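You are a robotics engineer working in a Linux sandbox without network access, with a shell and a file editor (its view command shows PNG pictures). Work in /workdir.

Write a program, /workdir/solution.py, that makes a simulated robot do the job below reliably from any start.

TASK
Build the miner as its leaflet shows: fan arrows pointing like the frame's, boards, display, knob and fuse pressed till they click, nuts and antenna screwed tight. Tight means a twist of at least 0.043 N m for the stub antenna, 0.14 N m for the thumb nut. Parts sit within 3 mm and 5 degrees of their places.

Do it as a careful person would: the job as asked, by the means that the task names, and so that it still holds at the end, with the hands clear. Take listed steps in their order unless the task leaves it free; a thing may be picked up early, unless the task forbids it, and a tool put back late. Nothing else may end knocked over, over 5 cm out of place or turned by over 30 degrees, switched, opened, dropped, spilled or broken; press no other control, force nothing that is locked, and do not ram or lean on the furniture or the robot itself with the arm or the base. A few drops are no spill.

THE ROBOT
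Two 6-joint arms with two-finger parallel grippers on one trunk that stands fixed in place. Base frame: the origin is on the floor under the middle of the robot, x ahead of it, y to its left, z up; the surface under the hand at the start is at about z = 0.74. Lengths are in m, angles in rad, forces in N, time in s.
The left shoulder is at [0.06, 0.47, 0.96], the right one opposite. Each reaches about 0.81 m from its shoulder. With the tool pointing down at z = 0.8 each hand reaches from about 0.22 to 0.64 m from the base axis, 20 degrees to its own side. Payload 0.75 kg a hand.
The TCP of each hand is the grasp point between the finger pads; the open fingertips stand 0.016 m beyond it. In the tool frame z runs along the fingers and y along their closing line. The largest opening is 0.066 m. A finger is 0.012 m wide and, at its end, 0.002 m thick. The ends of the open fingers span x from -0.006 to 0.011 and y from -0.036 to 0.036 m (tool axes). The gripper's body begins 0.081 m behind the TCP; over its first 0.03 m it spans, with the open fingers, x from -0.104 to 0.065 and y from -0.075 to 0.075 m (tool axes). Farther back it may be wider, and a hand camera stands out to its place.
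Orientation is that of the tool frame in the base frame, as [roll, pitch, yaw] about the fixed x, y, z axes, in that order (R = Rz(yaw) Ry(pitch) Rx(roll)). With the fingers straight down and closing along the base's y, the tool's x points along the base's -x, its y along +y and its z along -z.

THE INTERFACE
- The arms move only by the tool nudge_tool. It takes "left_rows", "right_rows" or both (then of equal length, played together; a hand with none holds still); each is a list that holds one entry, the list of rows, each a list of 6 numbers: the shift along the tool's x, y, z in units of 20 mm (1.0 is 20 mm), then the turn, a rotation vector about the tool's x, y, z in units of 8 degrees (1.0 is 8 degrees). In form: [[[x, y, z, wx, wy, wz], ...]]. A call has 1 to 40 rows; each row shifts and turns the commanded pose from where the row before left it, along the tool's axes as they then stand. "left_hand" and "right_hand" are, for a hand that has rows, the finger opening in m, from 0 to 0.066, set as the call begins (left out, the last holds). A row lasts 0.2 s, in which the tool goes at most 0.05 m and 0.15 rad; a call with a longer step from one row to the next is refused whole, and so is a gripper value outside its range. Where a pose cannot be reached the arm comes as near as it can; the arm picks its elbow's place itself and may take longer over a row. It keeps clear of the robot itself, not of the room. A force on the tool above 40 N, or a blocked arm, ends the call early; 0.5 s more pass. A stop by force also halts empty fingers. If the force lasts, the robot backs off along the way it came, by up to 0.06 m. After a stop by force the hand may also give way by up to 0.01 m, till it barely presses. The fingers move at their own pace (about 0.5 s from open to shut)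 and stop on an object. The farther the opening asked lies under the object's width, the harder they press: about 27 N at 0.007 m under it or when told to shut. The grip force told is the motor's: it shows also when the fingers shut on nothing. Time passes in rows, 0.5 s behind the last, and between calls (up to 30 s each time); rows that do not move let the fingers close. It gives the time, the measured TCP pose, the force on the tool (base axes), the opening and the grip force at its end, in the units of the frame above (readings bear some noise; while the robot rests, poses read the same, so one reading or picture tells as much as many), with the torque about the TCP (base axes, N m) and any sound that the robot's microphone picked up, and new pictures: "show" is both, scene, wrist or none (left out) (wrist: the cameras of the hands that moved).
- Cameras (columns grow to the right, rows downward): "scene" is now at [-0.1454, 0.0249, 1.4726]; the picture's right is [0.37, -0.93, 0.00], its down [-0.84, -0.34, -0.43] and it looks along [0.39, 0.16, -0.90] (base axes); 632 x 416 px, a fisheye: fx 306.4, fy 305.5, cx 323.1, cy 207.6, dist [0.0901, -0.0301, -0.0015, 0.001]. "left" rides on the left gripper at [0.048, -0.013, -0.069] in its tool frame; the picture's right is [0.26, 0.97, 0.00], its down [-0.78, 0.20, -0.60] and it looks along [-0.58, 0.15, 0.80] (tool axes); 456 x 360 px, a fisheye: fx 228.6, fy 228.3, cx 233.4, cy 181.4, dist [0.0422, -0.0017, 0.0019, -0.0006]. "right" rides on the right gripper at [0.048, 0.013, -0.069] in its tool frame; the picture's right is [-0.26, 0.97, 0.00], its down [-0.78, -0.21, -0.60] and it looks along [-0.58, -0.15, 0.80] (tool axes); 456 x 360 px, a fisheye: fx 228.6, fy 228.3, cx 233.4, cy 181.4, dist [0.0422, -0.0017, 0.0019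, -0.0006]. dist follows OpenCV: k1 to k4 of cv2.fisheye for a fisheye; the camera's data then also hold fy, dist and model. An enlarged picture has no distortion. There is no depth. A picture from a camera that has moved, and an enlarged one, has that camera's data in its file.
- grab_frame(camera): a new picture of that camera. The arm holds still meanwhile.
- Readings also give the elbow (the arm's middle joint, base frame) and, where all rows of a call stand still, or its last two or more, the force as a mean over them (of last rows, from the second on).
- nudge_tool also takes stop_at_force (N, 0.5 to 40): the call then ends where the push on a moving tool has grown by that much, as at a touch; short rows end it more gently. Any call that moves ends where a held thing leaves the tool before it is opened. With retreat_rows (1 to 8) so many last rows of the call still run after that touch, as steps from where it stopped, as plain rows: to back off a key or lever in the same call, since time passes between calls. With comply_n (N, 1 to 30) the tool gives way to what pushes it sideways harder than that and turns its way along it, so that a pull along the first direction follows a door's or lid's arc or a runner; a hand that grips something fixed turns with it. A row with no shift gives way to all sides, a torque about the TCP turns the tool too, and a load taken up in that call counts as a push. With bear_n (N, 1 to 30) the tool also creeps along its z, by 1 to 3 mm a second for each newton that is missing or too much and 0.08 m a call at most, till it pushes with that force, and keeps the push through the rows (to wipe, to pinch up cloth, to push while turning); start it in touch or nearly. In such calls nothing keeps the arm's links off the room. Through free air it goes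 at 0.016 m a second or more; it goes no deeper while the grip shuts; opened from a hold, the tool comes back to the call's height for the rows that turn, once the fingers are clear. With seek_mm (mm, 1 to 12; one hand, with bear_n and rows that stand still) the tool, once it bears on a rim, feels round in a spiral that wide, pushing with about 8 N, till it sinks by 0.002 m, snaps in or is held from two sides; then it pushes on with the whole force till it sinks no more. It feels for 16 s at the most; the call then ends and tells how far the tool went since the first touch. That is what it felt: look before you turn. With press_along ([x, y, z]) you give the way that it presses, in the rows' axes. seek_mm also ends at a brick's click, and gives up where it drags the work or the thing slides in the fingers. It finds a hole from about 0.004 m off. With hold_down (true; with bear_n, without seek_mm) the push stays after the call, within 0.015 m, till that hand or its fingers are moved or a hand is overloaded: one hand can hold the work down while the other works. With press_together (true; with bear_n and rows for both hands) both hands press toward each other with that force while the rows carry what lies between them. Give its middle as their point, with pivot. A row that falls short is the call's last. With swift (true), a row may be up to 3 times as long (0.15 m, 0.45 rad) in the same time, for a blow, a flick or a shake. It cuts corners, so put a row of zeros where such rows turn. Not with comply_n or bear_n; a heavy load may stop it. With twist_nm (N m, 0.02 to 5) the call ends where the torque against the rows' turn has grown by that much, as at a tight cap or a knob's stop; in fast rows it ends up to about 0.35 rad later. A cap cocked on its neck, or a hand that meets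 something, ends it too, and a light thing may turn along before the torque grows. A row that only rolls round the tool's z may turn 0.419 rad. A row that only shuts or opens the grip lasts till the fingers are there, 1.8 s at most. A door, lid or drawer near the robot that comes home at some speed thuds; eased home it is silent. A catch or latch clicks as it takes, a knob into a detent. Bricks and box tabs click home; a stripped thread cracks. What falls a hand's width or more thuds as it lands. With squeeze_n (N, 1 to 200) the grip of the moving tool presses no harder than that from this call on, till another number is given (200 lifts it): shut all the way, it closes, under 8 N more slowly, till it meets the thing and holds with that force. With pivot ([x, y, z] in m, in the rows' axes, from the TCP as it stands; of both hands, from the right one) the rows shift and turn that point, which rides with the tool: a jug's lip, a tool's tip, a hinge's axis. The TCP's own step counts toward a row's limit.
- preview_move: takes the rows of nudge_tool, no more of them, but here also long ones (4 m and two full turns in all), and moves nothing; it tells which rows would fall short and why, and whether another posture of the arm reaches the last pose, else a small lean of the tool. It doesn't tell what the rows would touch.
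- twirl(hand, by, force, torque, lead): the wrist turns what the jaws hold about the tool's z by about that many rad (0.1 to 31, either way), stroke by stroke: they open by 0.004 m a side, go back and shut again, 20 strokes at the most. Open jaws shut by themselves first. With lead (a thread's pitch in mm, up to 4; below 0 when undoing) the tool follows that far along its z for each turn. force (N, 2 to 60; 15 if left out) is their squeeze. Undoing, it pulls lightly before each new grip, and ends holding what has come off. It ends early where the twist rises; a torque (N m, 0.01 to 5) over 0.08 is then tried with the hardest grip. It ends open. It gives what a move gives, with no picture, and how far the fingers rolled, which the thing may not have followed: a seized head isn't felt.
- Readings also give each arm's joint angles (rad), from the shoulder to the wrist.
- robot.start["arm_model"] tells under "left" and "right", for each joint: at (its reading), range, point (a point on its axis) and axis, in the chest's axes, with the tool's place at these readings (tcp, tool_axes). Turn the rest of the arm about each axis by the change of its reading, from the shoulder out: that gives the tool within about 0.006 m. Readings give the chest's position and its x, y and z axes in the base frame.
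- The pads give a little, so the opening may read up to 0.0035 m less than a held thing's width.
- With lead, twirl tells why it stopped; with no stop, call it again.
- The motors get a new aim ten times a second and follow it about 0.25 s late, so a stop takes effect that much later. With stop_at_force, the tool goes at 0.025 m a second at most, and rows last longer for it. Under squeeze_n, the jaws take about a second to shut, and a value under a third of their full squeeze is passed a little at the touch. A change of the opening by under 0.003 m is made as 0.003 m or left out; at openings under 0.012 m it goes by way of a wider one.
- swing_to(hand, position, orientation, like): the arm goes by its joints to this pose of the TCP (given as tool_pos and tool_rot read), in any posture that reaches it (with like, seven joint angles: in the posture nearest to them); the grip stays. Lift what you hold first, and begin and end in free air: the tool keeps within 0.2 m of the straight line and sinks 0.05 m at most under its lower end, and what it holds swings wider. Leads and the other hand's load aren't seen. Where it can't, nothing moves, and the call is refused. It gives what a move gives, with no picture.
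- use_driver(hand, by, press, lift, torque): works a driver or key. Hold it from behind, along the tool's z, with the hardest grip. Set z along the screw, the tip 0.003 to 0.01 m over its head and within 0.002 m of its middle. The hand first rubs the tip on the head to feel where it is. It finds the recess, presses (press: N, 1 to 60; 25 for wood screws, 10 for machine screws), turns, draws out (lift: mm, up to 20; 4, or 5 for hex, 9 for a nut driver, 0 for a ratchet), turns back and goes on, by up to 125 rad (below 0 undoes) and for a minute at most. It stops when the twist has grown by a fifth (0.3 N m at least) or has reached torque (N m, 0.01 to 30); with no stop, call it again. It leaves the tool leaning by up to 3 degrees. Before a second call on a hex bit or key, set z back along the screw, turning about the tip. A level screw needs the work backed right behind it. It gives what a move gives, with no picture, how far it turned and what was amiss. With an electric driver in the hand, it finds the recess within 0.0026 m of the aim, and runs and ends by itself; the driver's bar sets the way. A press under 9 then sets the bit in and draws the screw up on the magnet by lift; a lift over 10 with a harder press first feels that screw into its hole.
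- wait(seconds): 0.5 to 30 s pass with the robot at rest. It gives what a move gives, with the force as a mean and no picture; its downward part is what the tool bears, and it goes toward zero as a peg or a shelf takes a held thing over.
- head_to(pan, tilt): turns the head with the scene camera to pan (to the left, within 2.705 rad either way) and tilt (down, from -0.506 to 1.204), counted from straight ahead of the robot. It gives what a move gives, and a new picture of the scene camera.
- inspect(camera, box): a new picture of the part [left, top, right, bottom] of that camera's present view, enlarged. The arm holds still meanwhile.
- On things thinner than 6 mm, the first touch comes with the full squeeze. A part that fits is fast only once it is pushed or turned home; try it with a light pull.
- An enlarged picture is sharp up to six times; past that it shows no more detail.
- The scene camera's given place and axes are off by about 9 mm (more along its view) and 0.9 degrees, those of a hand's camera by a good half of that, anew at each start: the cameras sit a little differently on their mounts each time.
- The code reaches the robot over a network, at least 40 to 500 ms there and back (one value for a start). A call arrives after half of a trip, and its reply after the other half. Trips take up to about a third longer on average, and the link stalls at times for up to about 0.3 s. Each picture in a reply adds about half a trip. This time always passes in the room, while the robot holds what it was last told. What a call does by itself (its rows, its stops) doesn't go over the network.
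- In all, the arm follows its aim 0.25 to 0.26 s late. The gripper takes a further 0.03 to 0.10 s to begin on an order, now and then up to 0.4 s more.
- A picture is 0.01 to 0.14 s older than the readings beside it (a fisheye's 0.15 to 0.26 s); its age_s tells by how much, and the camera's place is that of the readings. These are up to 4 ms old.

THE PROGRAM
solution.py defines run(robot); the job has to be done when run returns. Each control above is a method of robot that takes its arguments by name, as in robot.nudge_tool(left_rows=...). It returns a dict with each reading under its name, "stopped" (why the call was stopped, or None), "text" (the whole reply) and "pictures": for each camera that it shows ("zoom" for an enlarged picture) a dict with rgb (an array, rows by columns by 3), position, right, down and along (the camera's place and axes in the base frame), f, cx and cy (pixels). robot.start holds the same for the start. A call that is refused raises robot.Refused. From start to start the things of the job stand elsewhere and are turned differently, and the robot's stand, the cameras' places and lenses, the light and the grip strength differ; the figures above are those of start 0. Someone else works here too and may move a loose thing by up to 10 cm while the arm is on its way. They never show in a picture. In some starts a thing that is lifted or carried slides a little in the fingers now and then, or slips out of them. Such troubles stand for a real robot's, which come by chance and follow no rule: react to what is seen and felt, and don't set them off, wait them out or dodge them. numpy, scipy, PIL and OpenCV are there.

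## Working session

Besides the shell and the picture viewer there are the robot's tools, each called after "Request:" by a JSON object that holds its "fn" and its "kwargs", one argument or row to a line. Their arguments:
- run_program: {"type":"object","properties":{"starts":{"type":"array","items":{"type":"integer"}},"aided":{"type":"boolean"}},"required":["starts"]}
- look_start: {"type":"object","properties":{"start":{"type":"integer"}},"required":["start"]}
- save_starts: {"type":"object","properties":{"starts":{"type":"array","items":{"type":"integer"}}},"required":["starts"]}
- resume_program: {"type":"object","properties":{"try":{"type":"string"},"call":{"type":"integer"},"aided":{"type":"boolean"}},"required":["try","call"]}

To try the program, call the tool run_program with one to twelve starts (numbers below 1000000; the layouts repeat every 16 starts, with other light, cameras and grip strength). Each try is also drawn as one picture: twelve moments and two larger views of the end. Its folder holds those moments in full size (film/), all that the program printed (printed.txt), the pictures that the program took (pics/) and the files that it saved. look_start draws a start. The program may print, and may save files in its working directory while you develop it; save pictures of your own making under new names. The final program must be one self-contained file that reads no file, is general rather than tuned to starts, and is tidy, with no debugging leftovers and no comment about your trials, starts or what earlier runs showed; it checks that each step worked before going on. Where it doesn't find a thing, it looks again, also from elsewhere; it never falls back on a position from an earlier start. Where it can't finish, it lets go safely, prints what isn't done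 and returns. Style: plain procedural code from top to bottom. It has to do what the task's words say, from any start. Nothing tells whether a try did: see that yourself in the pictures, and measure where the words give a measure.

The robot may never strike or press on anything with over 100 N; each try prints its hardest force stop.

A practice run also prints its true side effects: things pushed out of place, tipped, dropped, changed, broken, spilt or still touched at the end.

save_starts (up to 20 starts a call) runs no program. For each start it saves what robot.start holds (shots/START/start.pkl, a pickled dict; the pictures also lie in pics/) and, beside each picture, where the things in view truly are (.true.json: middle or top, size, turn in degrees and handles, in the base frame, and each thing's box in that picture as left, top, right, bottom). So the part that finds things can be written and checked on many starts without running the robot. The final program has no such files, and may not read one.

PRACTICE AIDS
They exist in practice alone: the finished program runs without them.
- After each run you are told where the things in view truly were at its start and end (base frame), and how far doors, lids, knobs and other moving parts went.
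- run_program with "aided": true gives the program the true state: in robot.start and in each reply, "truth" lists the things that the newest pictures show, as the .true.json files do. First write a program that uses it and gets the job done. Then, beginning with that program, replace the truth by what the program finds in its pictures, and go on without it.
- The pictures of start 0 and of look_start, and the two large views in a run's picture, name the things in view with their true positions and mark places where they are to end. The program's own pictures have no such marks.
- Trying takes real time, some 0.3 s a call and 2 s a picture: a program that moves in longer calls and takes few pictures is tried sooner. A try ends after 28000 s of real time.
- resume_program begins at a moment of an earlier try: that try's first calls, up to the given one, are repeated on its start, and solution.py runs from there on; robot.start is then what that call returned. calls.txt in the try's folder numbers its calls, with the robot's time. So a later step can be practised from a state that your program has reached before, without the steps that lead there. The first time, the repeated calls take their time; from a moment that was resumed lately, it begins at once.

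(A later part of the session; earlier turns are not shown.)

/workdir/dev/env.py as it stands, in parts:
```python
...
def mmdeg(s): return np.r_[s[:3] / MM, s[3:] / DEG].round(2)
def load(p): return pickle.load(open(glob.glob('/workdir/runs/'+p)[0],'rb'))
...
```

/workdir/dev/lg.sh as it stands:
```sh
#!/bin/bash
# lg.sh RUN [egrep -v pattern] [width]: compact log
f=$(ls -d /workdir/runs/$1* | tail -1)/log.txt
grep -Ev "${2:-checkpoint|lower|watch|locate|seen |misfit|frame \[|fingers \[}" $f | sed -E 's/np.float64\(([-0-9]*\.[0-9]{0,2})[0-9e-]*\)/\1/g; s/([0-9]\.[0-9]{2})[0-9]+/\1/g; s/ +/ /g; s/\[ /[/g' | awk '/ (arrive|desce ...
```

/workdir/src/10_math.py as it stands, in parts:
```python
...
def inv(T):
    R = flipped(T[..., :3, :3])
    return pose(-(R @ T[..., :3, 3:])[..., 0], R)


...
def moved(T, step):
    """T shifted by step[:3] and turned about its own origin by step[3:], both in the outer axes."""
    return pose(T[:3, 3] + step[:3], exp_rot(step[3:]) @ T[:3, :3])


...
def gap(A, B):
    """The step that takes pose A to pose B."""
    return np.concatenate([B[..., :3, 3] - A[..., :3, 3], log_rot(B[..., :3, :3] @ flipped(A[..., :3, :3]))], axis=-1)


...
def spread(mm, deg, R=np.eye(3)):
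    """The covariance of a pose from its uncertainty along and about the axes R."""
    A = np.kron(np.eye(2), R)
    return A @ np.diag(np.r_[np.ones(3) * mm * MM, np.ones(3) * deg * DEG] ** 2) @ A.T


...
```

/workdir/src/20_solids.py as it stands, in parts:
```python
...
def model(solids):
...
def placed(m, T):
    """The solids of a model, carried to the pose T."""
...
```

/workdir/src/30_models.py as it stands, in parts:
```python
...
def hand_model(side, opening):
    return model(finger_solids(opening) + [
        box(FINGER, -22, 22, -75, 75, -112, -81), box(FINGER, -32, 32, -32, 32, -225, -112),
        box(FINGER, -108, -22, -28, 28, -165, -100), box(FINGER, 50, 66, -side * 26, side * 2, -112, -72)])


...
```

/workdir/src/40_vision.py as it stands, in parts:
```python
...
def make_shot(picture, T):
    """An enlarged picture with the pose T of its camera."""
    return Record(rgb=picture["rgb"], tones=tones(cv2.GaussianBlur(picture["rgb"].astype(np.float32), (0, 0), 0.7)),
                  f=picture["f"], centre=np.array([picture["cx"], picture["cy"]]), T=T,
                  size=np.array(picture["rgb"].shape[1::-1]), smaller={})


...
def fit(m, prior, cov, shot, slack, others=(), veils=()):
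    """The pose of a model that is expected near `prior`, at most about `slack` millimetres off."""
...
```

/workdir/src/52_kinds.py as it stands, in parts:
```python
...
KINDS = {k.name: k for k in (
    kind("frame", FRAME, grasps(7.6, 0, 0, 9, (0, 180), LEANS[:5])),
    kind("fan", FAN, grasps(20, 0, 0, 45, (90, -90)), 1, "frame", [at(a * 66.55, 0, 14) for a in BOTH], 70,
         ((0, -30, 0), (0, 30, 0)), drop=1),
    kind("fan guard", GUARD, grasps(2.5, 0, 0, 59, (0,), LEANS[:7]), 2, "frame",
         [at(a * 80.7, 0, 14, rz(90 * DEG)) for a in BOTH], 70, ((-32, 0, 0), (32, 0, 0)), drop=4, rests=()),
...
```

View /workdir/dev/m.jpg

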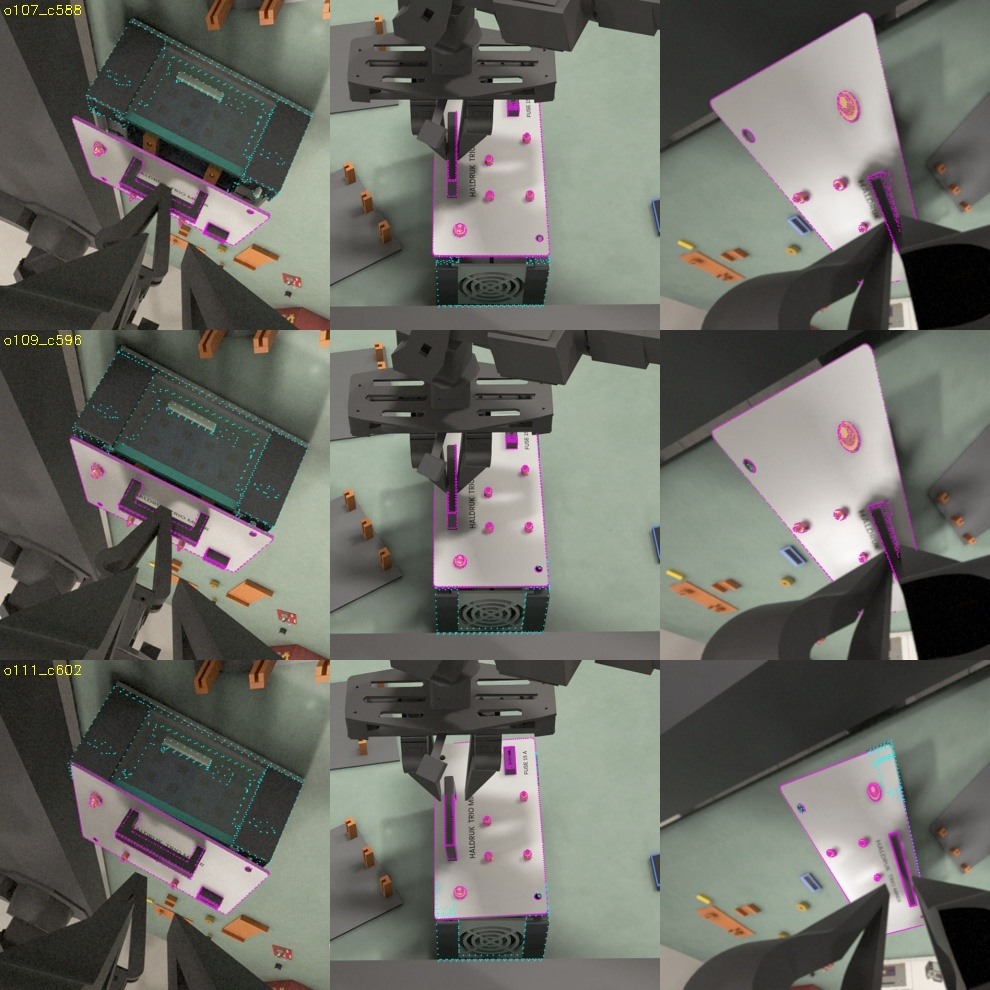

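```bash
cd /workdir; cat src/40_vision.py | grep -v '^$'; cat dev/env.py dev/off.py
```

```text
# ---------------------------------------------------------------- fitting models to pictures
CHANNELS = np.array([[0.5, 0.6, 0.4], [2.0, -2.0, 0.0], [0.8, 0.8, -1.6]], np.float32)
def tones(rgb):
    """Brightness and two colour differences, on a scale that also resolves dark things."""
    return np.sqrt(np.asarray(rgb, np.float32) / 255 + 0.004) @ CHANNELS.T
def camera_pose(picture):
    u, _, v = np.linalg.svd(np.array([picture["right"], picture["down"], picture["along"]]).T)
    return pose(picture["position"], u @ v)
def make_shot(picture, T):
    """An enlarged picture with the pose T of its camera."""
    return Record(rgb=picture["rgb"], tones=tones(cv2.GaussianBlur(picture["rgb"].astype(np.float32), (0, 0), 0.7)),
                  f=picture["f"], centre=np.array([picture["cx"], picture["cy"]]), T=T,
                  size=np.array(picture["rgb"].shape[1::-1]), smaller={})
def reduced(shot, k):
    if k == 1:
        return shot
    w, h = shot.size // k
    small = cv2.resize(shot.tones[:h * k, :w * k], (int(w), int(h)), interpolation=cv2.INTER_AREA)
    return Record(tones=cv2.GaussianBlur(small, (0, 0), 0.6), f=shot.f / k, centre=(shot.centre + 0.5) / k - 0.5,
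                  T=shot.T, size=np.array([w, h]))
def pixels(shot, points):
    c = apply(inv(shot.T), points)
    return shot.centre + shot.f * c[..., :2] / np.maximum(c[..., 2:], 0.005)
def rays(shot, uv):
    """Directions through pixels, scaled to one unit of depth."""
    uv = np.atleast_2d(uv)
    return np.c_[(uv - shot.centre) / shot.f, np.ones(len(uv))] @ shot.T[:3, :3].T
def on_level(shot, uv, z):
    d = rays(shot, uv)
    return shot.T[:3, 3] + d * ((z - shot.T[2, 3]) / np.minimum(d[:, 2], -1e-3))[:, None]
def cast(scene, shot, uv):
    """Depth, expected colour and owner of what the (model, pose) pairs of a scene show at these pixels."""
    depth, owner = np.full(len(uv), np.inf), np.full(len(uv), -1)
    colour = np.tile(np.array(MAT, float), (len(uv), 1))
    world, panes = rays(shot, uv), []
    u, v = uv.T.copy()
    for k, (m, T) in enumerate(scene):
        corners = pixels(shot, apply(T, m.corners))
        low, high = np.minimum.reduceat(corners, m.first), np.maximum.reduceat(corners, m.first)
        near = np.flatnonzero((uv >= low.min(0)).all(1) & (uv <= high.max(0)).all(1))
        if not len(near):
            continue
        inside = ((u[near] >= low[:, :1]) & (u[near] <= high[:, :1]) & (v[near] >= low[:, 1:]) & (v[near] <= high[:, 1:]))
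        eye, local = apply(inv(T), shot.T[:3, 3]), world[near] @ T[:3, :3]
        for j in np.flatnonzero(inside.any(1)):
            s, i = m.solids[j], near[inside[j]]
            slope = s.normals @ local[inside[j]].T
            t = (s.offsets - s.normals @ eye)[:, None] / np.where(np.abs(slope) < 1e-9, 1e-9, slope)
            entry = np.where(slope < 0, t, -np.inf)
            t_in = entry.max(0)
            hit = (t_in < np.where(slope >= 0, t, np.inf).min(0)) & (t_in > 0) & (t_in < depth[i])
            if s.clear:
                panes.append((i[hit], t_in[hit], s.colour))
            elif hit.any():
                upward = s.normals[entry[:, hit].argmax(0)] @ T[2, :3]
                i = i[hit]
                depth[i], owner[i] = t_in[hit], k
                colour[i] = s.colour * (0.5 + 0.5 * np.maximum(upward, 0) ** 3)[:, None]
    for i, t, tint in panes:
        i = i[t < depth[i]]
        colour[i] = 0.8 * colour[i] + 0.2 * tint
    return depth, colour, owner
def edge_samples(m, T, shot, others=(), count=700, veils=()):
    """Points on the edges that the picture should show, with their normals and expected change of tone."""
    eye = apply(inv(T), shot.T[:3, 3]) - m.starts
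    front_a, front_b = (m.face_a * eye).sum(1) > 0, (m.face_b * eye).sum(1) > 0
    grazing = m.painted.any(1) & (np.abs((m.painted * unit(eye)).sum(1)) < 0.3)
    edges = np.flatnonzero(((front_a != front_b) | (front_a & m.sharp)) & ~grazing)
    a, b = pixels(shot, apply(T, m.starts[edges])), pixels(shot, apply(T, m.ends[edges]))
    length = np.minimum(norm(b - a), 3 * shot.size[0])
    length *= (np.maximum(a, b) > 0).all(1) & (np.minimum(a, b) < shot.size).all(1)
    marks = np.arange(0.5, length.sum(), max(2.0, length.sum() / (3 * count)))
    j = np.searchsorted(np.cumsum(length), marks)
    t = 1 - (np.cumsum(length)[j] - marks) / length[j]
    points = m.starts[edges[j]] + t[:, None] * (m.ends - m.starts)[edges[j]]
    uv, normal = pixels(shot, apply(T, points)), unit((b - a)[j])[:, ::-1] * (1, -1)
    z = apply(inv(shot.T) @ T, points)[:, 2]
    keep = np.flatnonzero((uv > 3).all(1) & (uv < shot.size - 4).all(1) & (z > 0.02))
    uv, normal, z = uv[keep], normal[keep], z[keep]
    depth, colour, owner = cast([(m, T), *others, *veils], shot, np.vstack([uv, uv - 1.2 * normal, uv + 1.2 * normal]))
    before, after = tones(colour).reshape(3, -1, 3)[1:]
    change = after - before
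    seen = (depth[:len(uv)] > z - 0.25 * MM - z / shot.f) & (norm(change) > 0.03)
    owner = owner.reshape(3, -1)
    seen &= (owner <= len(others)).all(0)
    seen = np.flatnonzero(seen)
    seen = seen[np.unique(np.linspace(0, len(seen) - 1, min(count, len(seen))).astype(int))]
    trust, normal = np.minimum(norm(change[seen]) / 0.2, 1.0), normal[seen]
    rarity = (((normal @ normal.T) ** 16) @ trust / (trust.sum() + 1e-9) + 0.02) ** -0.6
    return Record(points=points[keep[seen]], uv=uv[seen], normal=normal, change=unit(change[seen]),
                  trust=trust * rarity * trust.sum() / (trust @ rarity + 1e-9), edge=edges[j[keep[seen]]], t=t[keep[seen]])
def edge_candidates(e, shot, reach):
    """Where the picture has an edge across each sample: (sample, offset in pixels, strength)."""
    steps = np.arange(-reach - 2, reach + 3)
    profile = 0
    for aside in (-1.2, 0, 1.2):
        p = (e.uv + aside * e.normal[:, ::-1] * (1, -1))[:, None] + steps[:, None] * e.normal[:, None]
        profile = profile + cv2.remap(shot.tones, p.astype(np.float32), None, cv2.INTER_LINEAR,
                                      borderMode=cv2.BORDER_REPLICATE) / 3
    slope = (profile[:, 2:] - profile[:, :-2]) / 2
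    along = (slope * e.change[:, None]).sum(2)
    size = np.sqrt((slope ** 2 * (1, 0.5, 0.5)).sum(2))
    left, mid, right = size[:, :-2], size[:, 1:-1], size[:, 2:]
    i, s = np.nonzero((mid > left) & (mid >= right) & (mid > 0.006))
    offset = s - reach + 0.5 * (left - right)[i, s] / (left - 2 * mid + right)[i, s]
    agree = along[i, s + 1] / norm(slope[i, s + 1])
    return i, offset, mid[i, s] ** 2 / (mid[i, s] ** 2 + 0.018 ** 2) * np.clip(0.45 + 0.65 * agree, 0.08, 1)
def edge_slopes(e, T, shot):
    """How far each sample moves along its normal, in pixels, for a step of the pose."""
    world = apply(T, e.points)
    c = apply(inv(shot.T), world)
    g = np.c_[e.normal, -(e.normal * c[:, :2]).sum(1) / c[:, 2]] * (shot.f / c[:, 2:]) @ shot.T[:3, :3].T
    return np.c_[g, np.cross(world - T[:3, 3], g)]
def snap(m, T, shot, prior, cov, reach, others=(), veils=(), count=600):
    """One round of pulling the model's edges onto the picture's within `reach` pixels."""
    e = edge_samples(m, T, shot, others, count, veils)
    total, trust = len(e.uv), e.trust
    if total < 12:
        return Record(T=T, score=0.0, info=np.zeros((6, 6)), count=total)
    J, (i, offset, strength) = edge_slopes(e, T, shot), edge_candidates(e, shot, reach)
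    firm, drift, step = np.linalg.inv(cov), gap(prior, T), np.zeros(6)
    share = trust * min(1.0, 150 / total)
    for width in np.r_[np.geomspace(reach / 2.2, 0.7, 9), 0.7, 0.7]:
        match = strength * np.exp(-0.5 * ((offset - (J @ step)[i]) / width) ** 2)
        weight = match * strength / (np.bincount(i, match * strength, total)[i] + 0.15)
        info = J.T @ (J * (share * np.bincount(i, weight, total))[:, None]) / (2 * width) ** 2
        pull = J.T @ (share * np.bincount(i, weight * offset, total)) / (2 * width) ** 2
        step = np.linalg.solve(info + firm, pull - firm @ drift)
    best = np.zeros(total)
    np.maximum.at(best, i, strength * np.exp(-0.5 * (offset - (J @ step)[i]) ** 2))
    return Record(T=moved(T, step), score=best @ trust / trust.sum(), info=info, count=total)
def slide(m, T, shot, reach, others=(), veils=(), keep=1):
    """The best poses found by shifting the model's outline across the picture by up to `reach` pixels."""
    e = edge_samples(m, T, shot, others, 260, veils)
    if len(e.uv) < 12:
        return []
    if not hasattr(shot, "slopes"):
        shot.slopes = np.concatenate([cv2.Sobel(shot.tones, cv2.CV_32F, a, 1 - a) / 8 for a in (1, 0)], axis=2)
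    padded = cv2.copyMakeBorder(shot.slopes, reach, reach, reach, reach, cv2.BORDER_CONSTANT)
    windows = np.lib.stride_tricks.sliding_window_view(padded, (2 * reach + 1,) * 2, (0, 1))
    u, v = np.round(e.uv).astype(int).T
    wanted = (e.normal[:, :, None] * e.change[:, None]).reshape(-1, 6).astype(np.float32)
    along = np.maximum(np.einsum("ncij,nc->nij", windows[v, u], wanted), 0)
    score = np.tensordot(e.trust, along / (along + 0.03), 1) / e.trust.sum()
    peaks = np.argwhere(score >= cv2.dilate(score, np.ones((5, 5))))
    peaks = peaks[np.argsort(-score[tuple(peaks.T)])[:keep]]
    depth = apply(inv(shot.T) @ T, e.points)[:, 2].mean()
    return [(score[i, j], shifted(T, shot.T[:3, :2] @ (j - reach, i - reach) * depth / shot.f)) for i, j in peaks]
def grain(shot, point):
    """The size of a pixel at a point, in millimetres."""
    return max(apply(inv(shot.T), point)[2], 0.04) / shot.f / MM
def coarse(shot, point, mm):
    """The picture, reduced till a pixel at the point is about `mm` wide."""
    k = int(np.clip(round(mm / grain(shot, point)), 1, 10))
    if k not in shot.smaller:
        shot.smaller[k] = reduced(shot, k)
    return shot.smaller[k]
def fit(m, prior, cov, shot, slack, others=(), veils=()):
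    """The pose of a model that is expected near `prior`, at most about `slack` millimetres off."""
    middle, size = apply(prior, m.middle), norm(m.high - m.low) / MM
    found, pixel = Record(T=prior), min(slack / 5, size / 50)
    if slack > 5 * max(pixel, grain(shot, middle)) or slack > 3:
        small = coarse(shot, middle, min(slack / 12, size / 40))
        pixel = grain(small, middle)
        starts = [T for _, T in slide(m, prior, small, int(slack / pixel) + 2, others, veils, 2)] or [prior]
        found = max((snap(m, T, small, prior, cov, 6, others, veils, 300) for T in starts), key=lambda f: f.score)
    finest = max(grain(shot, middle), 0.16)
    for pixel in np.geomspace(max(pixel, finest), finest, int(np.log2(max(pixel / finest, 1)) + 1.5)):
        found = snap(m, found.T, coarse(shot, middle, pixel), prior, cov, 5, others, veils, 400)
    return snap(m, found.T, coarse(shot, middle, finest), prior, cov, 3, others, veils)
import sys,glob,pickle,time,numpy as np,cv2
exec(''.join(l for f in sorted(glob.glob('/workdir/src/*.py')) for l in open(f) if not l.rstrip().endswith('#D')))
np.set_printoptions(precision=2, suppress=True, linewidth=200)
def mmdeg(s): return np.r_[s[:3] / MM, s[3:] / DEG].round(2)
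def load(p): return pickle.load(open(glob.glob('/workdir/runs/'+p)[0],'rb'))
def old_panorama(L, F=1500.):
    d=glob.glob(f'/workdir/runs/00[67]_start{L}')[0]; ps=[pickle.load(open(d+f'/t{i}.pkl','rb'))['pictures']['zoom'] for i in range(8)]
    lo=np.min([(-p['cx']*F/p['f'],-p['cy']*F/p['f']) for p in ps],0); hi=np.max([((631-p['cx'])*F/p['f'],(631-p['cy'])*F/p['f']) for p in ps],0)
    size=(hi-lo).astype(int); out=np.zeros((size[1],size[0],3),np.uint8)
    for p in ps:
        s=F/p['f']; M=np.array([[s,0,-p['cx']*s-lo[0]],[0,s,-p['cy']*s-lo[1]]])
        cv2.warpAffine(p['rgb'],M,tuple(map(int,size)),out,cv2.INTER_LINEAR,cv2.BORDER_TRANSPARENT)
    return make_shot(dict(rgb=out,f=F,cx=-lo[0],cy=-lo[1]),camera_pose(ps[0])),ps
"""offline job from a saved panorama"""
import sys,os
os.makedirs('/tmp/off',exist_ok=True); os.chdir('/tmp/off')
exec(open('/workdir/dev/env.py').read().replace("if not l.rstrip().endswith('#D')",""))
exec(open('/workdir/dev/hooks.py').read())
LINES=[]
def log(*a): LINES.append(' '.join(map(str,a)))
def offline(S):
    job=Record(**load(f'06[23]_start{S}/cp_*pan.pkl')); d=load(f'06[23]_start{S}/s001_pan.pkl'); s=sort_colours(make_shot(d['picture'],d['T']))
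    add_missing(job,s); map_the_rest(job,s); NPIC[0]=S-1; log_survey(job,s); return job,s
```

```bash
cd /workdir; cat src/66_find.py | grep -v '^$'; grep -E "^def |^class |^[A-Z_, ]+ = " src/10_math.py src/20_solids.py src/50_kin.py | cut -d: -f2- | cut -c1-150
```

```text
# ---------------------------------------------------------------- finding things anywhere in a picture
PALETTE = {"mat": (105, 125, 100), "black": (40, 41, 40), "grey": (85, 88, 80), "white": (190, 190, 172),
           "green": (34, 80, 48), "teal": (35, 85, 71), "blue": (35, 60, 115), "gold": (144, 109, 38),
           "yellow": (226, 192, 24), "orange": (170, 90, 43), "red": (126, 50, 45)}
SHADES = list(PALETTE)
ALIKE = np.eye(len(SHADES))
for pair in (("black", "grey"), ("grey", "white"), ("green", "teal"), ("green", "black"), ("blue", "black"),
             ("gold", "yellow"), ("gold", "orange"), ("gold", "white"), ("red", "white")):
    ALIKE[SHADES.index(pair[0]), SHADES.index(pair[1])] = 0.6 if "grey" in pair or "yellow" in pair else 0.3
ALIKE = np.maximum(ALIKE, ALIKE.T)
def chroma(rgb):
    light = np.log(np.asarray(rgb, np.float32) + 4)
    return light[..., ::2] - light[..., 1:2]
def shades(rgb):
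    """The number of the palette's colour that each colour is nearest to."""
    c = chroma(rgb)
    off = np.stack([((c - chroma(colour)) ** 2).sum(-1) for colour in PALETTE.values()], axis=-1)
    off[..., 0] *= 1.6
    off[..., [1, 3]] = np.inf
    nearest, light = off.argmin(-1), rgb.max(-1)
    neutral = (nearest == 2) | ((nearest == 0) & ((light < 42) | (light > 185)))
    return np.where(neutral, 1 + (light > 58) + (light > 122), nearest).astype(np.uint8)
def brush(shot, mm):
    return np.ones((int(mm / shot.grain) | 1,) * 2, np.uint8)
def sort_colours(shot):
    """Names the colour of each pixel, taking the green mat as the measure for the light, and marks the backdrop."""
    rgb = cv2.GaussianBlur(shot.rgb.astype(np.float32), (0, 0), 0.9)
    uv = np.argwhere(np.ones(shot.size // 6)) * 6
    x, y, _ = on_level(shot, uv, TABLE).T
    table = rgb[tuple(uv[(x > 0.25) & (x < 0.62) & (np.abs(y) < 0.62)].T[::-1])]
    if len(table) > 100:
        greenness = -chroma(table).sum(1)
        rgb *= MAT / np.median(table[greenness >= np.percentile(greenness, 55)], axis=0).clip(10)
    shot.shades, shot.grain = shades(rgb), grain(shot, on_level(shot, shot.size / 2, TABLE)[0])
    pale = np.isin(shot.shades, [SHADES.index("white"), SHADES.index("red")]).astype(np.uint8)
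    cv2.drawContours(pale, cv2.findContours(pale, cv2.RETR_EXTERNAL, cv2.CHAIN_APPROX_SIMPLE)[0], -1, 1, -1)
    shot.backdrop = cv2.dilate(cv2.erode(pale, brush(shot, 120), borderValue=0), brush(shot, 128)) > 0
    return shot
def cover(shot, scene, wanted=None):
    """A mask of what a scene covers, or of its solids that may show in one of the `wanted` shades."""
    mask = np.zeros(shot.size[::-1], np.uint8)
    for m, T in scene:
        for s in m.solids:
            points = np.vstack([np.linspace(s.starts, s.ends, 12).reshape(-1, 3)] if m is STAND else [s.corners])
            points = apply(T, points)[apply(inv(shot.T) @ T, points)[:, 2] > 0.02]
            if len(points) and (wanted is None or (not s.clear and ALIKE[shades(s.colour), wanted].max() > 0.5)):
                cv2.fillConvexPoly(mask, cv2.convexHull(np.round(np.clip(pixels(shot, points), -2e4, 2e4)).astype(np.int32)), 1)
    return cv2.dilate(mask, brush(shot, 6)) > 0
def pixel_grid(shot, m, T, count, margin=0.0):
    corners = pixels(shot, apply(T, m.outline + margin * MM * np.sign(m.outline - m.middle) * (1, 1, 0)))
    low, high = np.clip(corners.min(0), 0, shot.size - 1), np.clip(corners.max(0), 0, shot.size - 1)
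    step = max(1, int(np.sqrt(np.prod(high - low) / count)))
    return np.mgrid[int(low[0]):int(high[0]) + 1:step, int(low[1]):int(high[1]) + 1:step].reshape(2, -1).T
def likeness(shot, m, T, known):
    """How well the colours fit a thing, how much of it is in sight, and how much of its surroundings is mat."""
    uv = pixel_grid(shot, m, T, 5000, 10)
    _, colour, owner = cast([(m, T), *known], shot, uv.astype(float))
    seen, own = shot.shades[uv[:, 1], uv[:, 0]], owner == 0
    expected = shades(colour[own])
    agree = [ALIKE[s, seen[own][expected == s]].mean() for s in np.unique(expected)]
    weights = np.sqrt([np.sum(expected == s) for s in np.unique(expected)])
    whole = np.sum(cast([(m, T)], shot, uv.astype(float))[2] == 0)
    return (weights @ agree / (weights.sum() + 1e-9), own.sum() / (whole + 1e-9),
            np.sum(seen[owner < 0] == 0) / (np.sum(owner < 0) + 1e-9))
def fits_better(shot, m, first, second, known):
    """Whether the second of two poses fits better in those pixels where they would look different."""
    uv = pixel_grid(shot, m, first, 12000)
    (_, a, own_a), (_, b, own_b) = (cast([(m, T), *known], shot, uv.astype(float)) for T in (first, second))
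    change = tones(b) - tones(a)
    differ = (norm(change) > 0.15) & (own_a <= 0) & (own_b <= 0)
    if differ.sum() < 4:
        return False
    seen, change = shot.tones[uv[differ, 1], uv[differ, 0]], change[differ]
    return np.sum((seen - seen.mean(0)) * (change - change.mean(0))) > 0
def seeds(shot, look, known):
    """Pixels about which there is much of a thing's colour that no known thing accounts for."""
    wanted = [SHADES.index(name) for name in look.shades]
    mask = np.isin(shot.shades, wanted) & ~cover(shot, known, wanted) & ~shot.backdrop
    k = max(1, int(look.patch / shot.grain / 8))
    small = cv2.resize(np.dstack([mask, shot.shades == 0]).astype(np.float32), None, fx=1 / k, fy=1 / k, interpolation=cv2.INTER_AREA)
    width = look.patch / shot.grain / k
    density = cv2.GaussianBlur(small[..., 0], (0, 0), 0.4 * width)
    mat = cv2.GaussianBlur(small[..., 1], (0, 0), width + 6 / shot.grain / k)
    peaks = np.argwhere((density >= cv2.dilate(density, np.ones((int(width) | 1,) * 2))) & (density > look.least) & (mat > 0.03))
    peaks = peaks[np.argsort(-(np.minimum(density, 3 * look.least) * mat)[tuple(peaks.T)])]
    uv = (peaks[:, ::-1] + 0.5) * k - 0.5
    x, y, _ = on_level(shot, uv, TABLE + look.anchor[2] * MM).T
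    return uv[(x > 0.15) & (x < 0.82) & (np.abs(y) < 0.66)][:6 + 2 * look.count]
def looseness(look):
    return spread((8, 8, 1 + look.tipping / 2), (0.5 + look.tipping, 0.5 + look.tipping, 8))
def slid(shot, look, T, reach, known):
    """The best pose, with its score, that a thing gets by sliding up to `reach` millimetres at its height."""
    small = coarse(shot, T[:3, 3], look.size / 45)
    for score, found in slide(look.model, T, small, int(reach / grain(small, T[:3, 3])) + 2, known):
        ray = found[:3, 3] - shot.T[:3, 3]
        return score, shifted(found, ray * (T[2, 3] - found[2, 3]) / ray[2])
    return 0.0, T
def judged(shot, look, prior, known):
    """The pose near `prior` that fits the picture's edges, with a mark for edges, colours and surroundings."""
    found = Record(T=prior)
    for pixel in (look.size / 45, look.size / 45, look.size / 90, 0.3, 0.3):
        found = snap(look.model, found.T, coarse(shot, prior[:3, 3], pixel), prior, looseness(look), 4, known, count=400)
    ray, sunk = found.T[:3, 3] - shot.T[:3, 3], TABLE - apply(found.T, look.model.corners)[:, 2].min()
    found.T = shifted(found.T, ray * max(sunk, 0) / ray[2])
    found.colours, found.in_sight, found.on_mat = likeness(shot, look.model, found.T, known)
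    found.mark = np.sqrt(found.score * found.colours) * min(found.in_sight / 0.3, 0.75 + found.in_sight / 4, found.on_mat / 0.25)
    return found
def best_pose(shot, look, uv, known):
    """The pose of a thing that best explains the picture about a pixel."""
    place, tries = on_level(shot, uv, TABLE + look.anchor[2] * MM)[0], []
    for rest in look.rests:
        for yaw in np.arange(0, look.sweep, 15) * DEG:
            T = pose((*place[:2], TABLE), rz(yaw)) @ at(*-np.array(look.anchor) * (1, 1, 0)) @ rest
            tries.append((*slid(shot, look, T, look.reach, known), rest))
    small = coarse(shot, place, look.size / 45)
    tries = [(snap(look.model, T, small, T, looseness(look), 6, known, count=300).score, T, rest)
             for _, T, rest in sorted(tries, key=lambda t: -t[0])[:8]]
    found, rest = max(((judged(shot, look, T, known), rest) for _, T, rest in sorted(tries, key=lambda t: -t[0])[:3]),
                      key=lambda t: t[0].mark)
    if look.sweep == 360 and found.mark > 0.35:
        half_turn = inv(rest) @ at(R=rz(np.pi)) @ rest
        turned = judged(shot, look, slid(shot, look, found.T @ half_turn, 10, known)[1], known)
        close = abs(turned.mark - found.mark) < 0.1
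        if fits_better(shot, look.model, found.T, turned.T, known) if close else turned.mark > found.mark:
            return turned
    return found
def search(shot, look, known, count):
    """Up to `count` poses of a sort of thing in a picture whose colours have been sorted."""
    poses = []
    for found in sorted((best_pose(shot, look, uv, known) for uv in seeds(shot, look, known)), key=lambda f: -f.mark):
        log('   seen', look.name, mmdeg(gap(pose(), found.T))[:3], round(heading(found.T) / DEG), round(tilt(found.T) / DEG), np.round([found.mark, found.score, found.colours, found.in_sight, found.on_mat], 2))  #D
        inside = distances(apply(found.T, look.model.middle), known + [(look.model, T) for T in poses]) < -1 * MM
        if found.mark > look.enough and len(poses) < count and not inside:
            poses.append(found.T)
    return poses
RACKED = {"board rack": (BOARD_RACK, [("hash board", at(0, y + 0.7, 5, rx(2.8 * DEG))) for y in (-36, 0, 36)]),
          "panel rack": (PANEL_RACK, [("fan guard", at(0, y, 5)) for y in (-42, -14)] + [("side panel", at(0, y, 5)) for y in (14, 42)])}
def filled(name):
    rack, parts = RACKED[name]
    return model(rack.solids + [s for part, T in parts for s in placed(KINDS[part].model, T)])
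def looks_of(name, m, names, patch, least, anchor, reach, sweep=360, rests=None, tipping=0, count=1, enough=0.55):
    """How to find a thing: patches of the shades `names`, `patch` millimetres wide, lie within `reach` of its point `anchor`."""
    rests = rests or (KINDS[name].rests if name in KINDS else (pose(),))
    return Record(name=name, model=m, shades=names.split(), patch=patch, least=least, anchor=anchor, reach=reach, sweep=sweep,
                  rests=rests, tipping=tipping, count=count, enough=enough, size=norm(m.high - m.low) / MM)
LOOKS = {look.name: look for look in (
    looks_of("frame", FRAME, "green", 60, 0.08, (0, 0, 8), 30, enough=0.45),
    looks_of("board rack", filled("board rack"), "gold", 110, 0.008, (0, 0, 66), 40, enough=0.38),
    looks_of("panel rack", filled("panel rack"), "teal", 80, 0.04, (0, 28, 80), 20, enough=0.38),
    looks_of("deck", DECK, "white grey", 90, 0.2, (0, 0, 8), 35, rests=(at(z=6),), tipping=7),
    looks_of("fan", FAN, "white", 45, 0.15, (0, 0, 45), 25, count=2),
    looks_of("control board", CONTROL, "red", 40, 0.15, (0, 0, 5), 14, rests=(at(z=3),), tipping=10),
    looks_of("holder", HOLDER, "orange", 70, 0.3, (0, 0, 4), 25, enough=0.6),
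    looks_of("deck cradle", DECK_CRADLE, "orange", 70, 0.15, (0, 0, 3), 40, 180),
    looks_of("control cradle", CONTROL_CRADLE, "orange", 30, 0.2, (0, 0, 5), 14, 180),
    looks_of("bus bar", BAR, "orange", 30, 0.12, (0, 0, 6), 20, 180, count=2),
    looks_of("display", DISPLAY, "blue", 24, 0.06, (0, 0, 7), 10),
    looks_of("thumb nut", NUT, "gold", 18, 0.15, (0, 0, 9), 9, 1, count=2),
    looks_of("fuse", FUSE, "yellow gold", 14, 0.1, (0, 0, 8), 14, rests=(FUSE_FLAT, at(z=6), at(z=3.5, R=rx(20 * DEG)))),
    looks_of("antenna", ANTENNA, "black grey", 24, 0.15, (0, 0, 28), 22, 1),
    looks_of("knob", KNOB, "black grey white", 14, 0.2, (0, 0, 6), 12, 1, enough=0.62))}
MM = 0.001
DEG = np.pi / 180
TABLE = 0.74
UP = np.array([0.0, 0.0, 1.0])
class Trouble(Exception):
class Lost(Trouble):
class Slip(Lost):
def turn(axis, angle):
    R = np.zeros(np.shape(angle) + (3, 3))
def rx(angle):
def ry(angle):
def rz(angle):
def exp_rot(v):
def log_rot(R):
def flipped(R):
def pose(p=(0, 0, 0), R=np.eye(3)):
    T = np.zeros(np.broadcast_shapes(np.shape(p)[:-1], np.shape(R)[:-2]) + (4, 4))
def at(x=0, y=0, z=0, R=np.eye(3)):
def inv(T):
    R = flipped(T[..., :3, :3])
def apply(T, points):
def moved(T, step):
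def shifted(T, shift):
def raised(T, mm):
def gap(A, B):
def carried(T, points):
def heading(T):
def tilt(T):
def wrap(a):
def norm(v):
def unit(v):
def spread(mm, deg, R=np.eye(3)):
    A = np.kron(np.eye(2), R)
def lever(arm):
    A = np.eye(6)
def solid(colour, rings, axes="xyz", clear=False):
def prism(colour, outline, w0, w1, axes="xyz"):
def box(colour, x0, x1, y0, y1, z0, z1, bevel=0.0, clear=False):
def rounded(u, v, radius):
def lathe(colour, u, v, profile, axes="xyz", n=20):
def spot(colour, u, v, w, radius, axes="xyz"):
def arrow(colour, u, v, w, length, shaft, head, barb, axes="xyz"):
def socket(colour, x, y, z0, z1, outer, inner, bevel):
def model(solids):
def dotted(m, step):
def placed(m, T):
    R = T[:3, :3]
SHOULDER = np.array([0.06, 0.47, 0.96])
UPPER_ARM = np.array([0.05955, 0.0, 0.3])
FOREARM, HAND = 0.3, 0.2
LOWEST_JOINTS = np.array([-1.9, -1.0, 0.42, -1.6, 0.25, -2.98])
HIGHEST_JOINTS = np.array([1.9, 1.19, 2.7, 1.6, 2.14, 2.98])
SAG = np.array([2.4, 1.7]) * DEG
PLAY = np.array([0.2, 0.7, 0.27, 0.2, 0.15, 0.25]) * DEG
LEAST_STROKE = np.array([0.45, 0.8, 0.6, 0.5, 0.5, 0.5]) * DEG
STROKE = 2.7
STIFFNESS = np.array([80, 215, 230, 60, 85, 20])
MOST_BIAS = np.r_[4 * MM, 4 * MM, 9 * MM, [1.5 * DEG] * 3]
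FINGERTIPS = at(4, 0, 14.8)
def shoulder(side):
def linkage(side, q):
    R = fore @ rx(-side * q[3]) @ ry(q[4]) @ rx(-side * q[5]) @ ry(np.pi / 2)
def tool_at(side, q):
def joints_for(side, T):
    M = flipped(rz(-side * q0) @ ry(q1 + q2 - np.pi / 2)) @ T[..., :3, :3] @ ry(-np.pi / 2)
def true_tool(arm, q):
def posture(arm, T):
def leeway(arm, q):
def sag(side, q):
def pointing_down(yaw, lean=0.0):
```

```bash
cd /workdir; sed -n 1,100p src/20_solids.py | sed -n '/^def model/,$p'; cat > dev/reloc.py <<'EOF'
"""re-run a saved locate with the assembly as target"""
exec(open('/workdir/dev/env.py').read())
def loadshots(d):
    out=[]
    for s in d['shots']:
        x=make_shot(s['picture'],s['T']); x.eye=Record(name=s['eye']); out.append(x)
    return out
for f in sys.argv[1:]:
    d=load(f); shots=loadshots(d); (pn,PT,ps),(bn,BT,bs)=d['items']; B0=moved(BT,-bs); H=[(hand_model(s,round(o)),T) for s,o,T in d['hands']]
    around=[(KINDS[n].model,T) for n,T in d['around']]; part=(KINDS[pn].model,PT)
    whole=model(KINDS[bn].model.solids+[s for m,T in around for s in placed(m,inv(B0)@T)])
    print(f,pn,bn,'step',mmdeg(bs))
    cov=spread((3,3,1.2),(.4,.4,1.2))+spread(1.5,.4)
    for s in shots:
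        t=time.time(); a=fit(KINDS[bn].model,B0,cov,s,6,[part]+around,H); t1=time.time(); b=fit(whole,B0,cov,s,6,[part],H)
        p=fit(part[0],PT,spread(2,1),s,3,[(whole,B0)],H)
        print('  ',s.eye.name[0],f'{a.score:.2f}/{a.count}',mmdeg(gap(B0,a.T)),f'| {b.score:.2f}/{b.count}',mmdeg(gap(B0,b.T)),'| part',mmdeg(gap(PT,p.T))[:3],f'{t1-t:.1f} {time.time()-t1:.1f}')
EOF
python3 dev/reloc.py '064_start46/s107.pkl' '064_start46/s109.pkl' '064_start46/s111.pkl' '064_start46/s104.pkl' '064_start46/s103.pkl'
```

```text
def model(solids):
    m = Record(solids=solids)
    for name in ("starts", "ends", "face_a", "face_b", "corners"):
        setattr(m, name, np.vstack([getattr(s, name) for s in solids]))
    m.sharp = (m.face_a * m.face_b).sum(1) < 0.87
    m.edge_owner = np.repeat(np.arange(len(solids)), [len(s.starts) for s in solids])
    m.first = np.cumsum([0] + [len(s.corners) for s in solids])[:-1]
    m.low, m.high = m.corners.min(0), m.corners.max(0)
    m.middle = (m.low + m.high) / 2
    m.outline = np.array(np.meshgrid(*zip(m.low, m.high))).reshape(3, -1).T
    low, high = np.minimum.reduceat(m.corners, m.first), np.maximum.reduceat(m.corners, m.first)
    bulky = (high - low).min(1) > 0.1 * MM
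    m.painted = ~bulky[m.edge_owner, None] * np.eye(3)[(high - low).argmin(1)][m.edge_owner]
    m.centres, m.halves = (low + high)[bulky] / 2, (high - low)[bulky] / 2
    return m


def dotted(m, step):
    """Points along a model's sharp edges, about `step` millimetres apart."""
    points = np.vstack([np.linspace(a, b, int(norm(b - a) / (step * MM)) + 2)
                        for a, b in zip(m.starts[m.sharp], m.ends[m.sharp])])
    return points[np.unique(np.round(points / (0.5 * step * MM)), axis=0, return_index=True)[1]]


def placed(m, T):
    """The solids of a model, carried to the pose T."""
    R = T[:3, :3]
    return [Record(colour=s.colour, clear=s.clear, corners=apply(T, s.corners), starts=apply(T, s.starts),
                   ends=apply(T, s.ends), normals=s.normals @ R.T, offsets=s.offsets + s.normals @ R.T @ T[:3, 3],
                   face_a=s.face_a @ R.T, face_b=s.face_b @ R.T) for s in m.solids]


064_start46/s107.pkl deck frame step [ 3.   -0.59  1.42 -0.06  0.04  0.65]
   l 0.42/338 [-0.13 -0.38 -0.56  0.01 -0.1   0.2 ] | 0.46/373 [-0.27 -0.06 -0.03 -0.06  0.01  0.13] | part [0.31 0.97 0.11] 0.2 0.3
   s 0.51/100 [ 5.26 -0.57  1.12 -0.04  0.02  0.46] | 0.44/82 [ 4.26 -0.23  2.83 -0.11  0.17  0.18] | part [-0.1   0.59  1.03] 0.2 0.2
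   r 0.00/0 [0. 0. 0. 0. 0. 0.] | 0.00/0 [0. 0. 0. 0. 0. 0.] | part [-0.02 -0.    0.22] 0.2 0.2
064_start46/s109.pkl deck frame step [ 0.01  0.25  1.48 -0.04  0.31  0.02]
   l 0.40/322 [-3.03 -0.52 -3.06 -0.22 -0.25 -0.49] | 0.41/318 [-3.04  0.08 -2.72  0.19 -0.27 -0.48] | part [0.1  1.   0.09] 0.1 0.2
   s 0.52/104 [ 0.64 -0.51  1.48 -0.43 -0.11 -0.58] | 0.51/72 [ 0.76  0.43  0.54 -0.06  0.27 -0.35] | part [-0.68  0.41  1.3 ] 0.2 0.2
   r 0.00/2 [0. 0. 0. 0. 0. 0.] | 0.00/1 [0. 0. 0. 0. 0. 0.] | part [0.05 0.05 0.12] 0.1 0.2
064_start46/s111.pkl deck frame step [-0.19 -1.13  0.94 -0.    0.17 -0.26]
   l 0.41/291 [-2.81 -1.05 -3.53  0.13 -0.48 -0.56] | 0.40/264 [-3.06 -1.54 -3.74 -0.42 -0.35 -0.77] | part [0.26 0.61 0.18] 0.1 0.2
   s 0.37/156 [ 0.46 -0.79  0.98 -0.24 -0.06 -0.37] | 0.39/89 [-0.27 -0.54  1.79  0.02  0.41 -0.24] | part [-0.45  0.27  1.25] 0.1 0.2
   r 0.25/159 [-1.12  1.44  0.96 -0.19  0.15  0.28] | 0.71/12 [-1.86  0.57 -1.41  0.06 -0.22  0.41] | part [-0.01 -0.11  0.04] 0.1 0.2
064_start46/s104.pkl side panel frame step [-0.08 -0.29  0.47 -0.18 -0.05 -0.11]
   r 0.46/329 [-0.23 -0.52  0.52 -0.08 -0.02 -0.03] | 0.49/353 [-0.3  -0.72  0.83 -0.07  0.01 -0.05] | part [0.22 0.   0.17] 0.1 0.2
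   s 0.40/283 [-0.31 -0.31  0.37 -0.07 -0.08 -0.14] | 0.52/414 [-0.21 -0.32  0.44 -0.29 -0.07  0.06] | part [0. 0. 0.] 0.1 0.1
   l 0.61/314 [-0.05 -0.34  0.64 -0.21 -0.02 -0.17] | 0.67/443 [-0.13 -0.01  0.74 -0.08  0.03 -0.11] | part [-0.02 -0.49 -0.12] 0.1 0.2
064_start46/s103.pkl side panel frame step [ 0.01  0.06 -0.78  0.01  0.11  0.  ]
   r 0.49/286 [-0.34 -0.53 -0.11  0.    0.23  0.2 ] | 0.57/363 [-0.22 -0.62  0.08  0.02  0.15  0.11] | part [-0.08 -0.26  0.65] 0.1 0.2
   s 0.41/333 [-0.5  -0.23  0.06 -0.04  0.09 -0.1 ] | 0.56/514 [-0.55 -0.22  0.51 -0.21 -0.01 -0.01] | part [0. 0. 0.] 0.1 0.2
   l 0.63/420 [-0.1   0.31 -0.77  0.01  0.1  -0.07] | 0.67/559 [-0.21  0.38 -0.68 -0.12  0.13 -0.16] | part [ 0.09 -0.74 -0.51] 0.1 0.2
```

```bash
cd /workdir; for s in 40 44 46 47; do awk '/ lower /{l=$0} /FITTED/{sub(/.*lower/,"",l); split(l,a," "); n=$0; sub(/.*FITTED /,"",n); sub(/ \[.*/,"",n); printf "%s:%s>%s  ", n,a[1],a[3]}' runs/064_start$s/log.txt; echo; done; grep -h "poked" runs/064*/log.txt | awk '{printf "%.1f/%.1f ", $(NF-1), $NF}'; echo; grep -h "call " runs/064*/log.txt | grep -v -E "checkpoint|snap" | cut -c1-220; grep -h REFUSED runs/064*/log.txt | head; dev/lg.sh 064_start40 'seen' 160 | sed -n 1,50p
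```

```text
fan:20.6>-0.5  fan:19.1>-0.9  fan guard:16.5>0.7  fan guard:12.1>-0.2  hash board:10.2>1.1  hash board:11.0>1.0  hash board:7.9>1.0  
fan:19.7>-0.2  fan:19.6>-0.6  fan guard:16.7>0.2  fan guard:15.1>-0.4  hash board:9.2>1.0  hash board:8.1>0.8  hash board:8.0>1.2  bus bar:3.7>0.6  bus bar:5.3>0.2  side panel:6.0>0.7  side panel:2.1>-0.6  deck:5.3>1.4  thumb nut:5.3>1.4  
fan:19.4>-0.2  fan:18.3>-0.4  fan guard:15.5>-0.5  fan guard:14.3>-0.8  hash board:10.7>1.4  hash board:9.3>0.9  hash board:9.1>1.1  bus bar:3.7>0.1  bus bar:4.5>0.4  side panel:3.4>-1.1  side panel:7.8>-0.2  
fan:19.4>0.2  fan:19.9>-0.0  fan guard:16.2>-1.0  fan guard:19.2>0.7  hash board:10.6>1.8  hash board:10.4>1.9  
0.8/-3.6 0.6/-4.4 0.5/-5.4 0.4/-8.8 0.7/-4.3 0.8/-3.6 0.3/-5.3 0.6/-5.0 0.5/-4.4 0.5/-5.2 0.6/-5.4 0.6/-4.8 0.7/-4.8 0.7/-4.7 0.8/-3.9 0.9/-2.4 1.2/-1.3 0.8/-3.8 0.6/-4.1 1.0/0.9 1.2/-2.6 0.6/-2.1 0.6/-4.6 0.4/-5.6 0.6/-5.6 0.4/-5.7 0.7/-3.7 0.5/-4.6 0.9/-4.1 0.8/-3.8 0.7/-3.1 0.8/-4.7 2.2/-1.0 2.0/-1.4 7.7/0.2 1.4/-1.5 1.5/-2.8 0.9/-4.1 0.6/-3.9 0.7/-4.1 0.5/-4.6 0.7/-3.5 0.6/-3.2 
[ 379]   call 334 nudge_tool stopped in row 11 (left hand): the held thing left the tool; the commanded pose is now the measured one 
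[53] survey lacking [] scenery 3 strange 0 blind 76
[58] left fingers [-2.77 3.9 10.96 0.02 0.25 0.4 ] [0.81, 0.82, 0.82]
[59] left fingers [-2.45 3.86 10.53 0.38 0.88 0.81] [0.62, 0.67, 0.61]
[61] right fingers [5.57 2.77 -8.01 -0.39 -0.25 -0.04] [0.77, 0.77, 0.77]
[62] right fingers [5.48 2.86 -7.94 -0.35 0.15 -0.09] [0.79, 0.79, 0.79]
[63] scene frame [12.59 1.64 -17.54 0.17 0.3 0.06] 0.76 600
[67] left frame [-6.9 -6.64 -1.26 0.22 -1.22 -3.1 ] 0.72 600
[67] misfit 0.1 2.3
[71] left frame [-4.41 6.46 -4.5 1.15 1.04 0.08] 0.77 600
[72] misfit 0.7 4.0
[75] left frame [-3.41 -4.38 1.15 -0.39 -0.2 0.03] 0.73 404
[76] misfit 0.9 5.3
[78] left frame [-0.37 -0.99 0.74 -0.17 -0.13 0.13] 0.69 493
[78] misfit 1.3 5.7
[81] left frame [-0.25 0.13 -0.23 -0.19 0.09 -0.01] 0.73 600
[81] misfit 0.8 5.7
[83] left frame [0.21 0.04 0.14 -0.09 0.18 0.05] 0.7 466
[84] misfit 0.9 6.1
[86] left frame [0.27 -0.07 -0.03 -0.05 -0.12 -0.01] 0.73 600
[87] misfit 0.6 6.1
[89] left frame [0.28 -0.16 -0.02 -0.05 0.26 -0.02] 0.66 489
[90] misfit 1.1 6.2
[93] left frame [-0.35 -0.29 0.17 -0.09 -0.06 0.06] 0.74 600
[94] misfit 1.5 6.3
[98] right frame [-1.1 -5.57 0.07 -0.36 -0.98 -0.81] 0.76 600
[99] misfit 0.2 6.3
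[103] right frame [-1.19 -1.02 -0.18 0.02 0.36 0.11] 0.8 600
[104] misfit 0.8 6.3
[107] right frame [1.23 -0.91 0.71 0.11 -0.07 0.01] 0.7 429
[107] misfit 0.4 6.3
[109] right frame [1. -0.52 -0.05 0.02 0.03 -0.09] 0.74 544
[110] misfit 2.5 6.3
[112] right frame [-0.51 0.19 0.16 -0.07 -0.21 0.07] 0.8 600
[113] misfit 1.5 6.3
[115] right frame [-0.19 -0.52 0.45 -0.31 0.12 0.04] 0.74 600
[116] misfit 1.3 6.3
[118] right frame [-0.41 -0.19 -0.51 -0.12 0.01 -0.09] 0.73 464
[119] misfit 1.1 6.3
[122] right frame [0.57 -0.33 0.12 0.05 0.14 0.09] 0.72 600
[123] misfit 2.2 6.3
[125] right frame [0.1 0.57 0.33 -0.02 0.03 -0.06] 0.79 600
[127] misfit 1.7 6.3
[169] survey lacking [] scenery 3 strange 0 blind 70
[169] checkpoint 0076_ready call 76
[172] work place [0.3 0.02] 0.0 21.37 stay 145.21 []
[173] PLAN frame left grasp 6 cost 1.5 [0.42 0. ] [0.3 0.02]
[179] locate 0 [-0.18 -0.06 -0.22 0.01 0.01 -0.04] l:0.71/600/w1.0
[179] locate 0 [0.01 0.01 0.04 0.02 -0.02 0.01] l:0.72/600/w1.0
   a 1.2 0.7 1.1 0.9
[183] gripped frame 7.1 of 7.6 31.2 [-0.33 -0.77 -0.65 0.37 0.08 -0.08]
```

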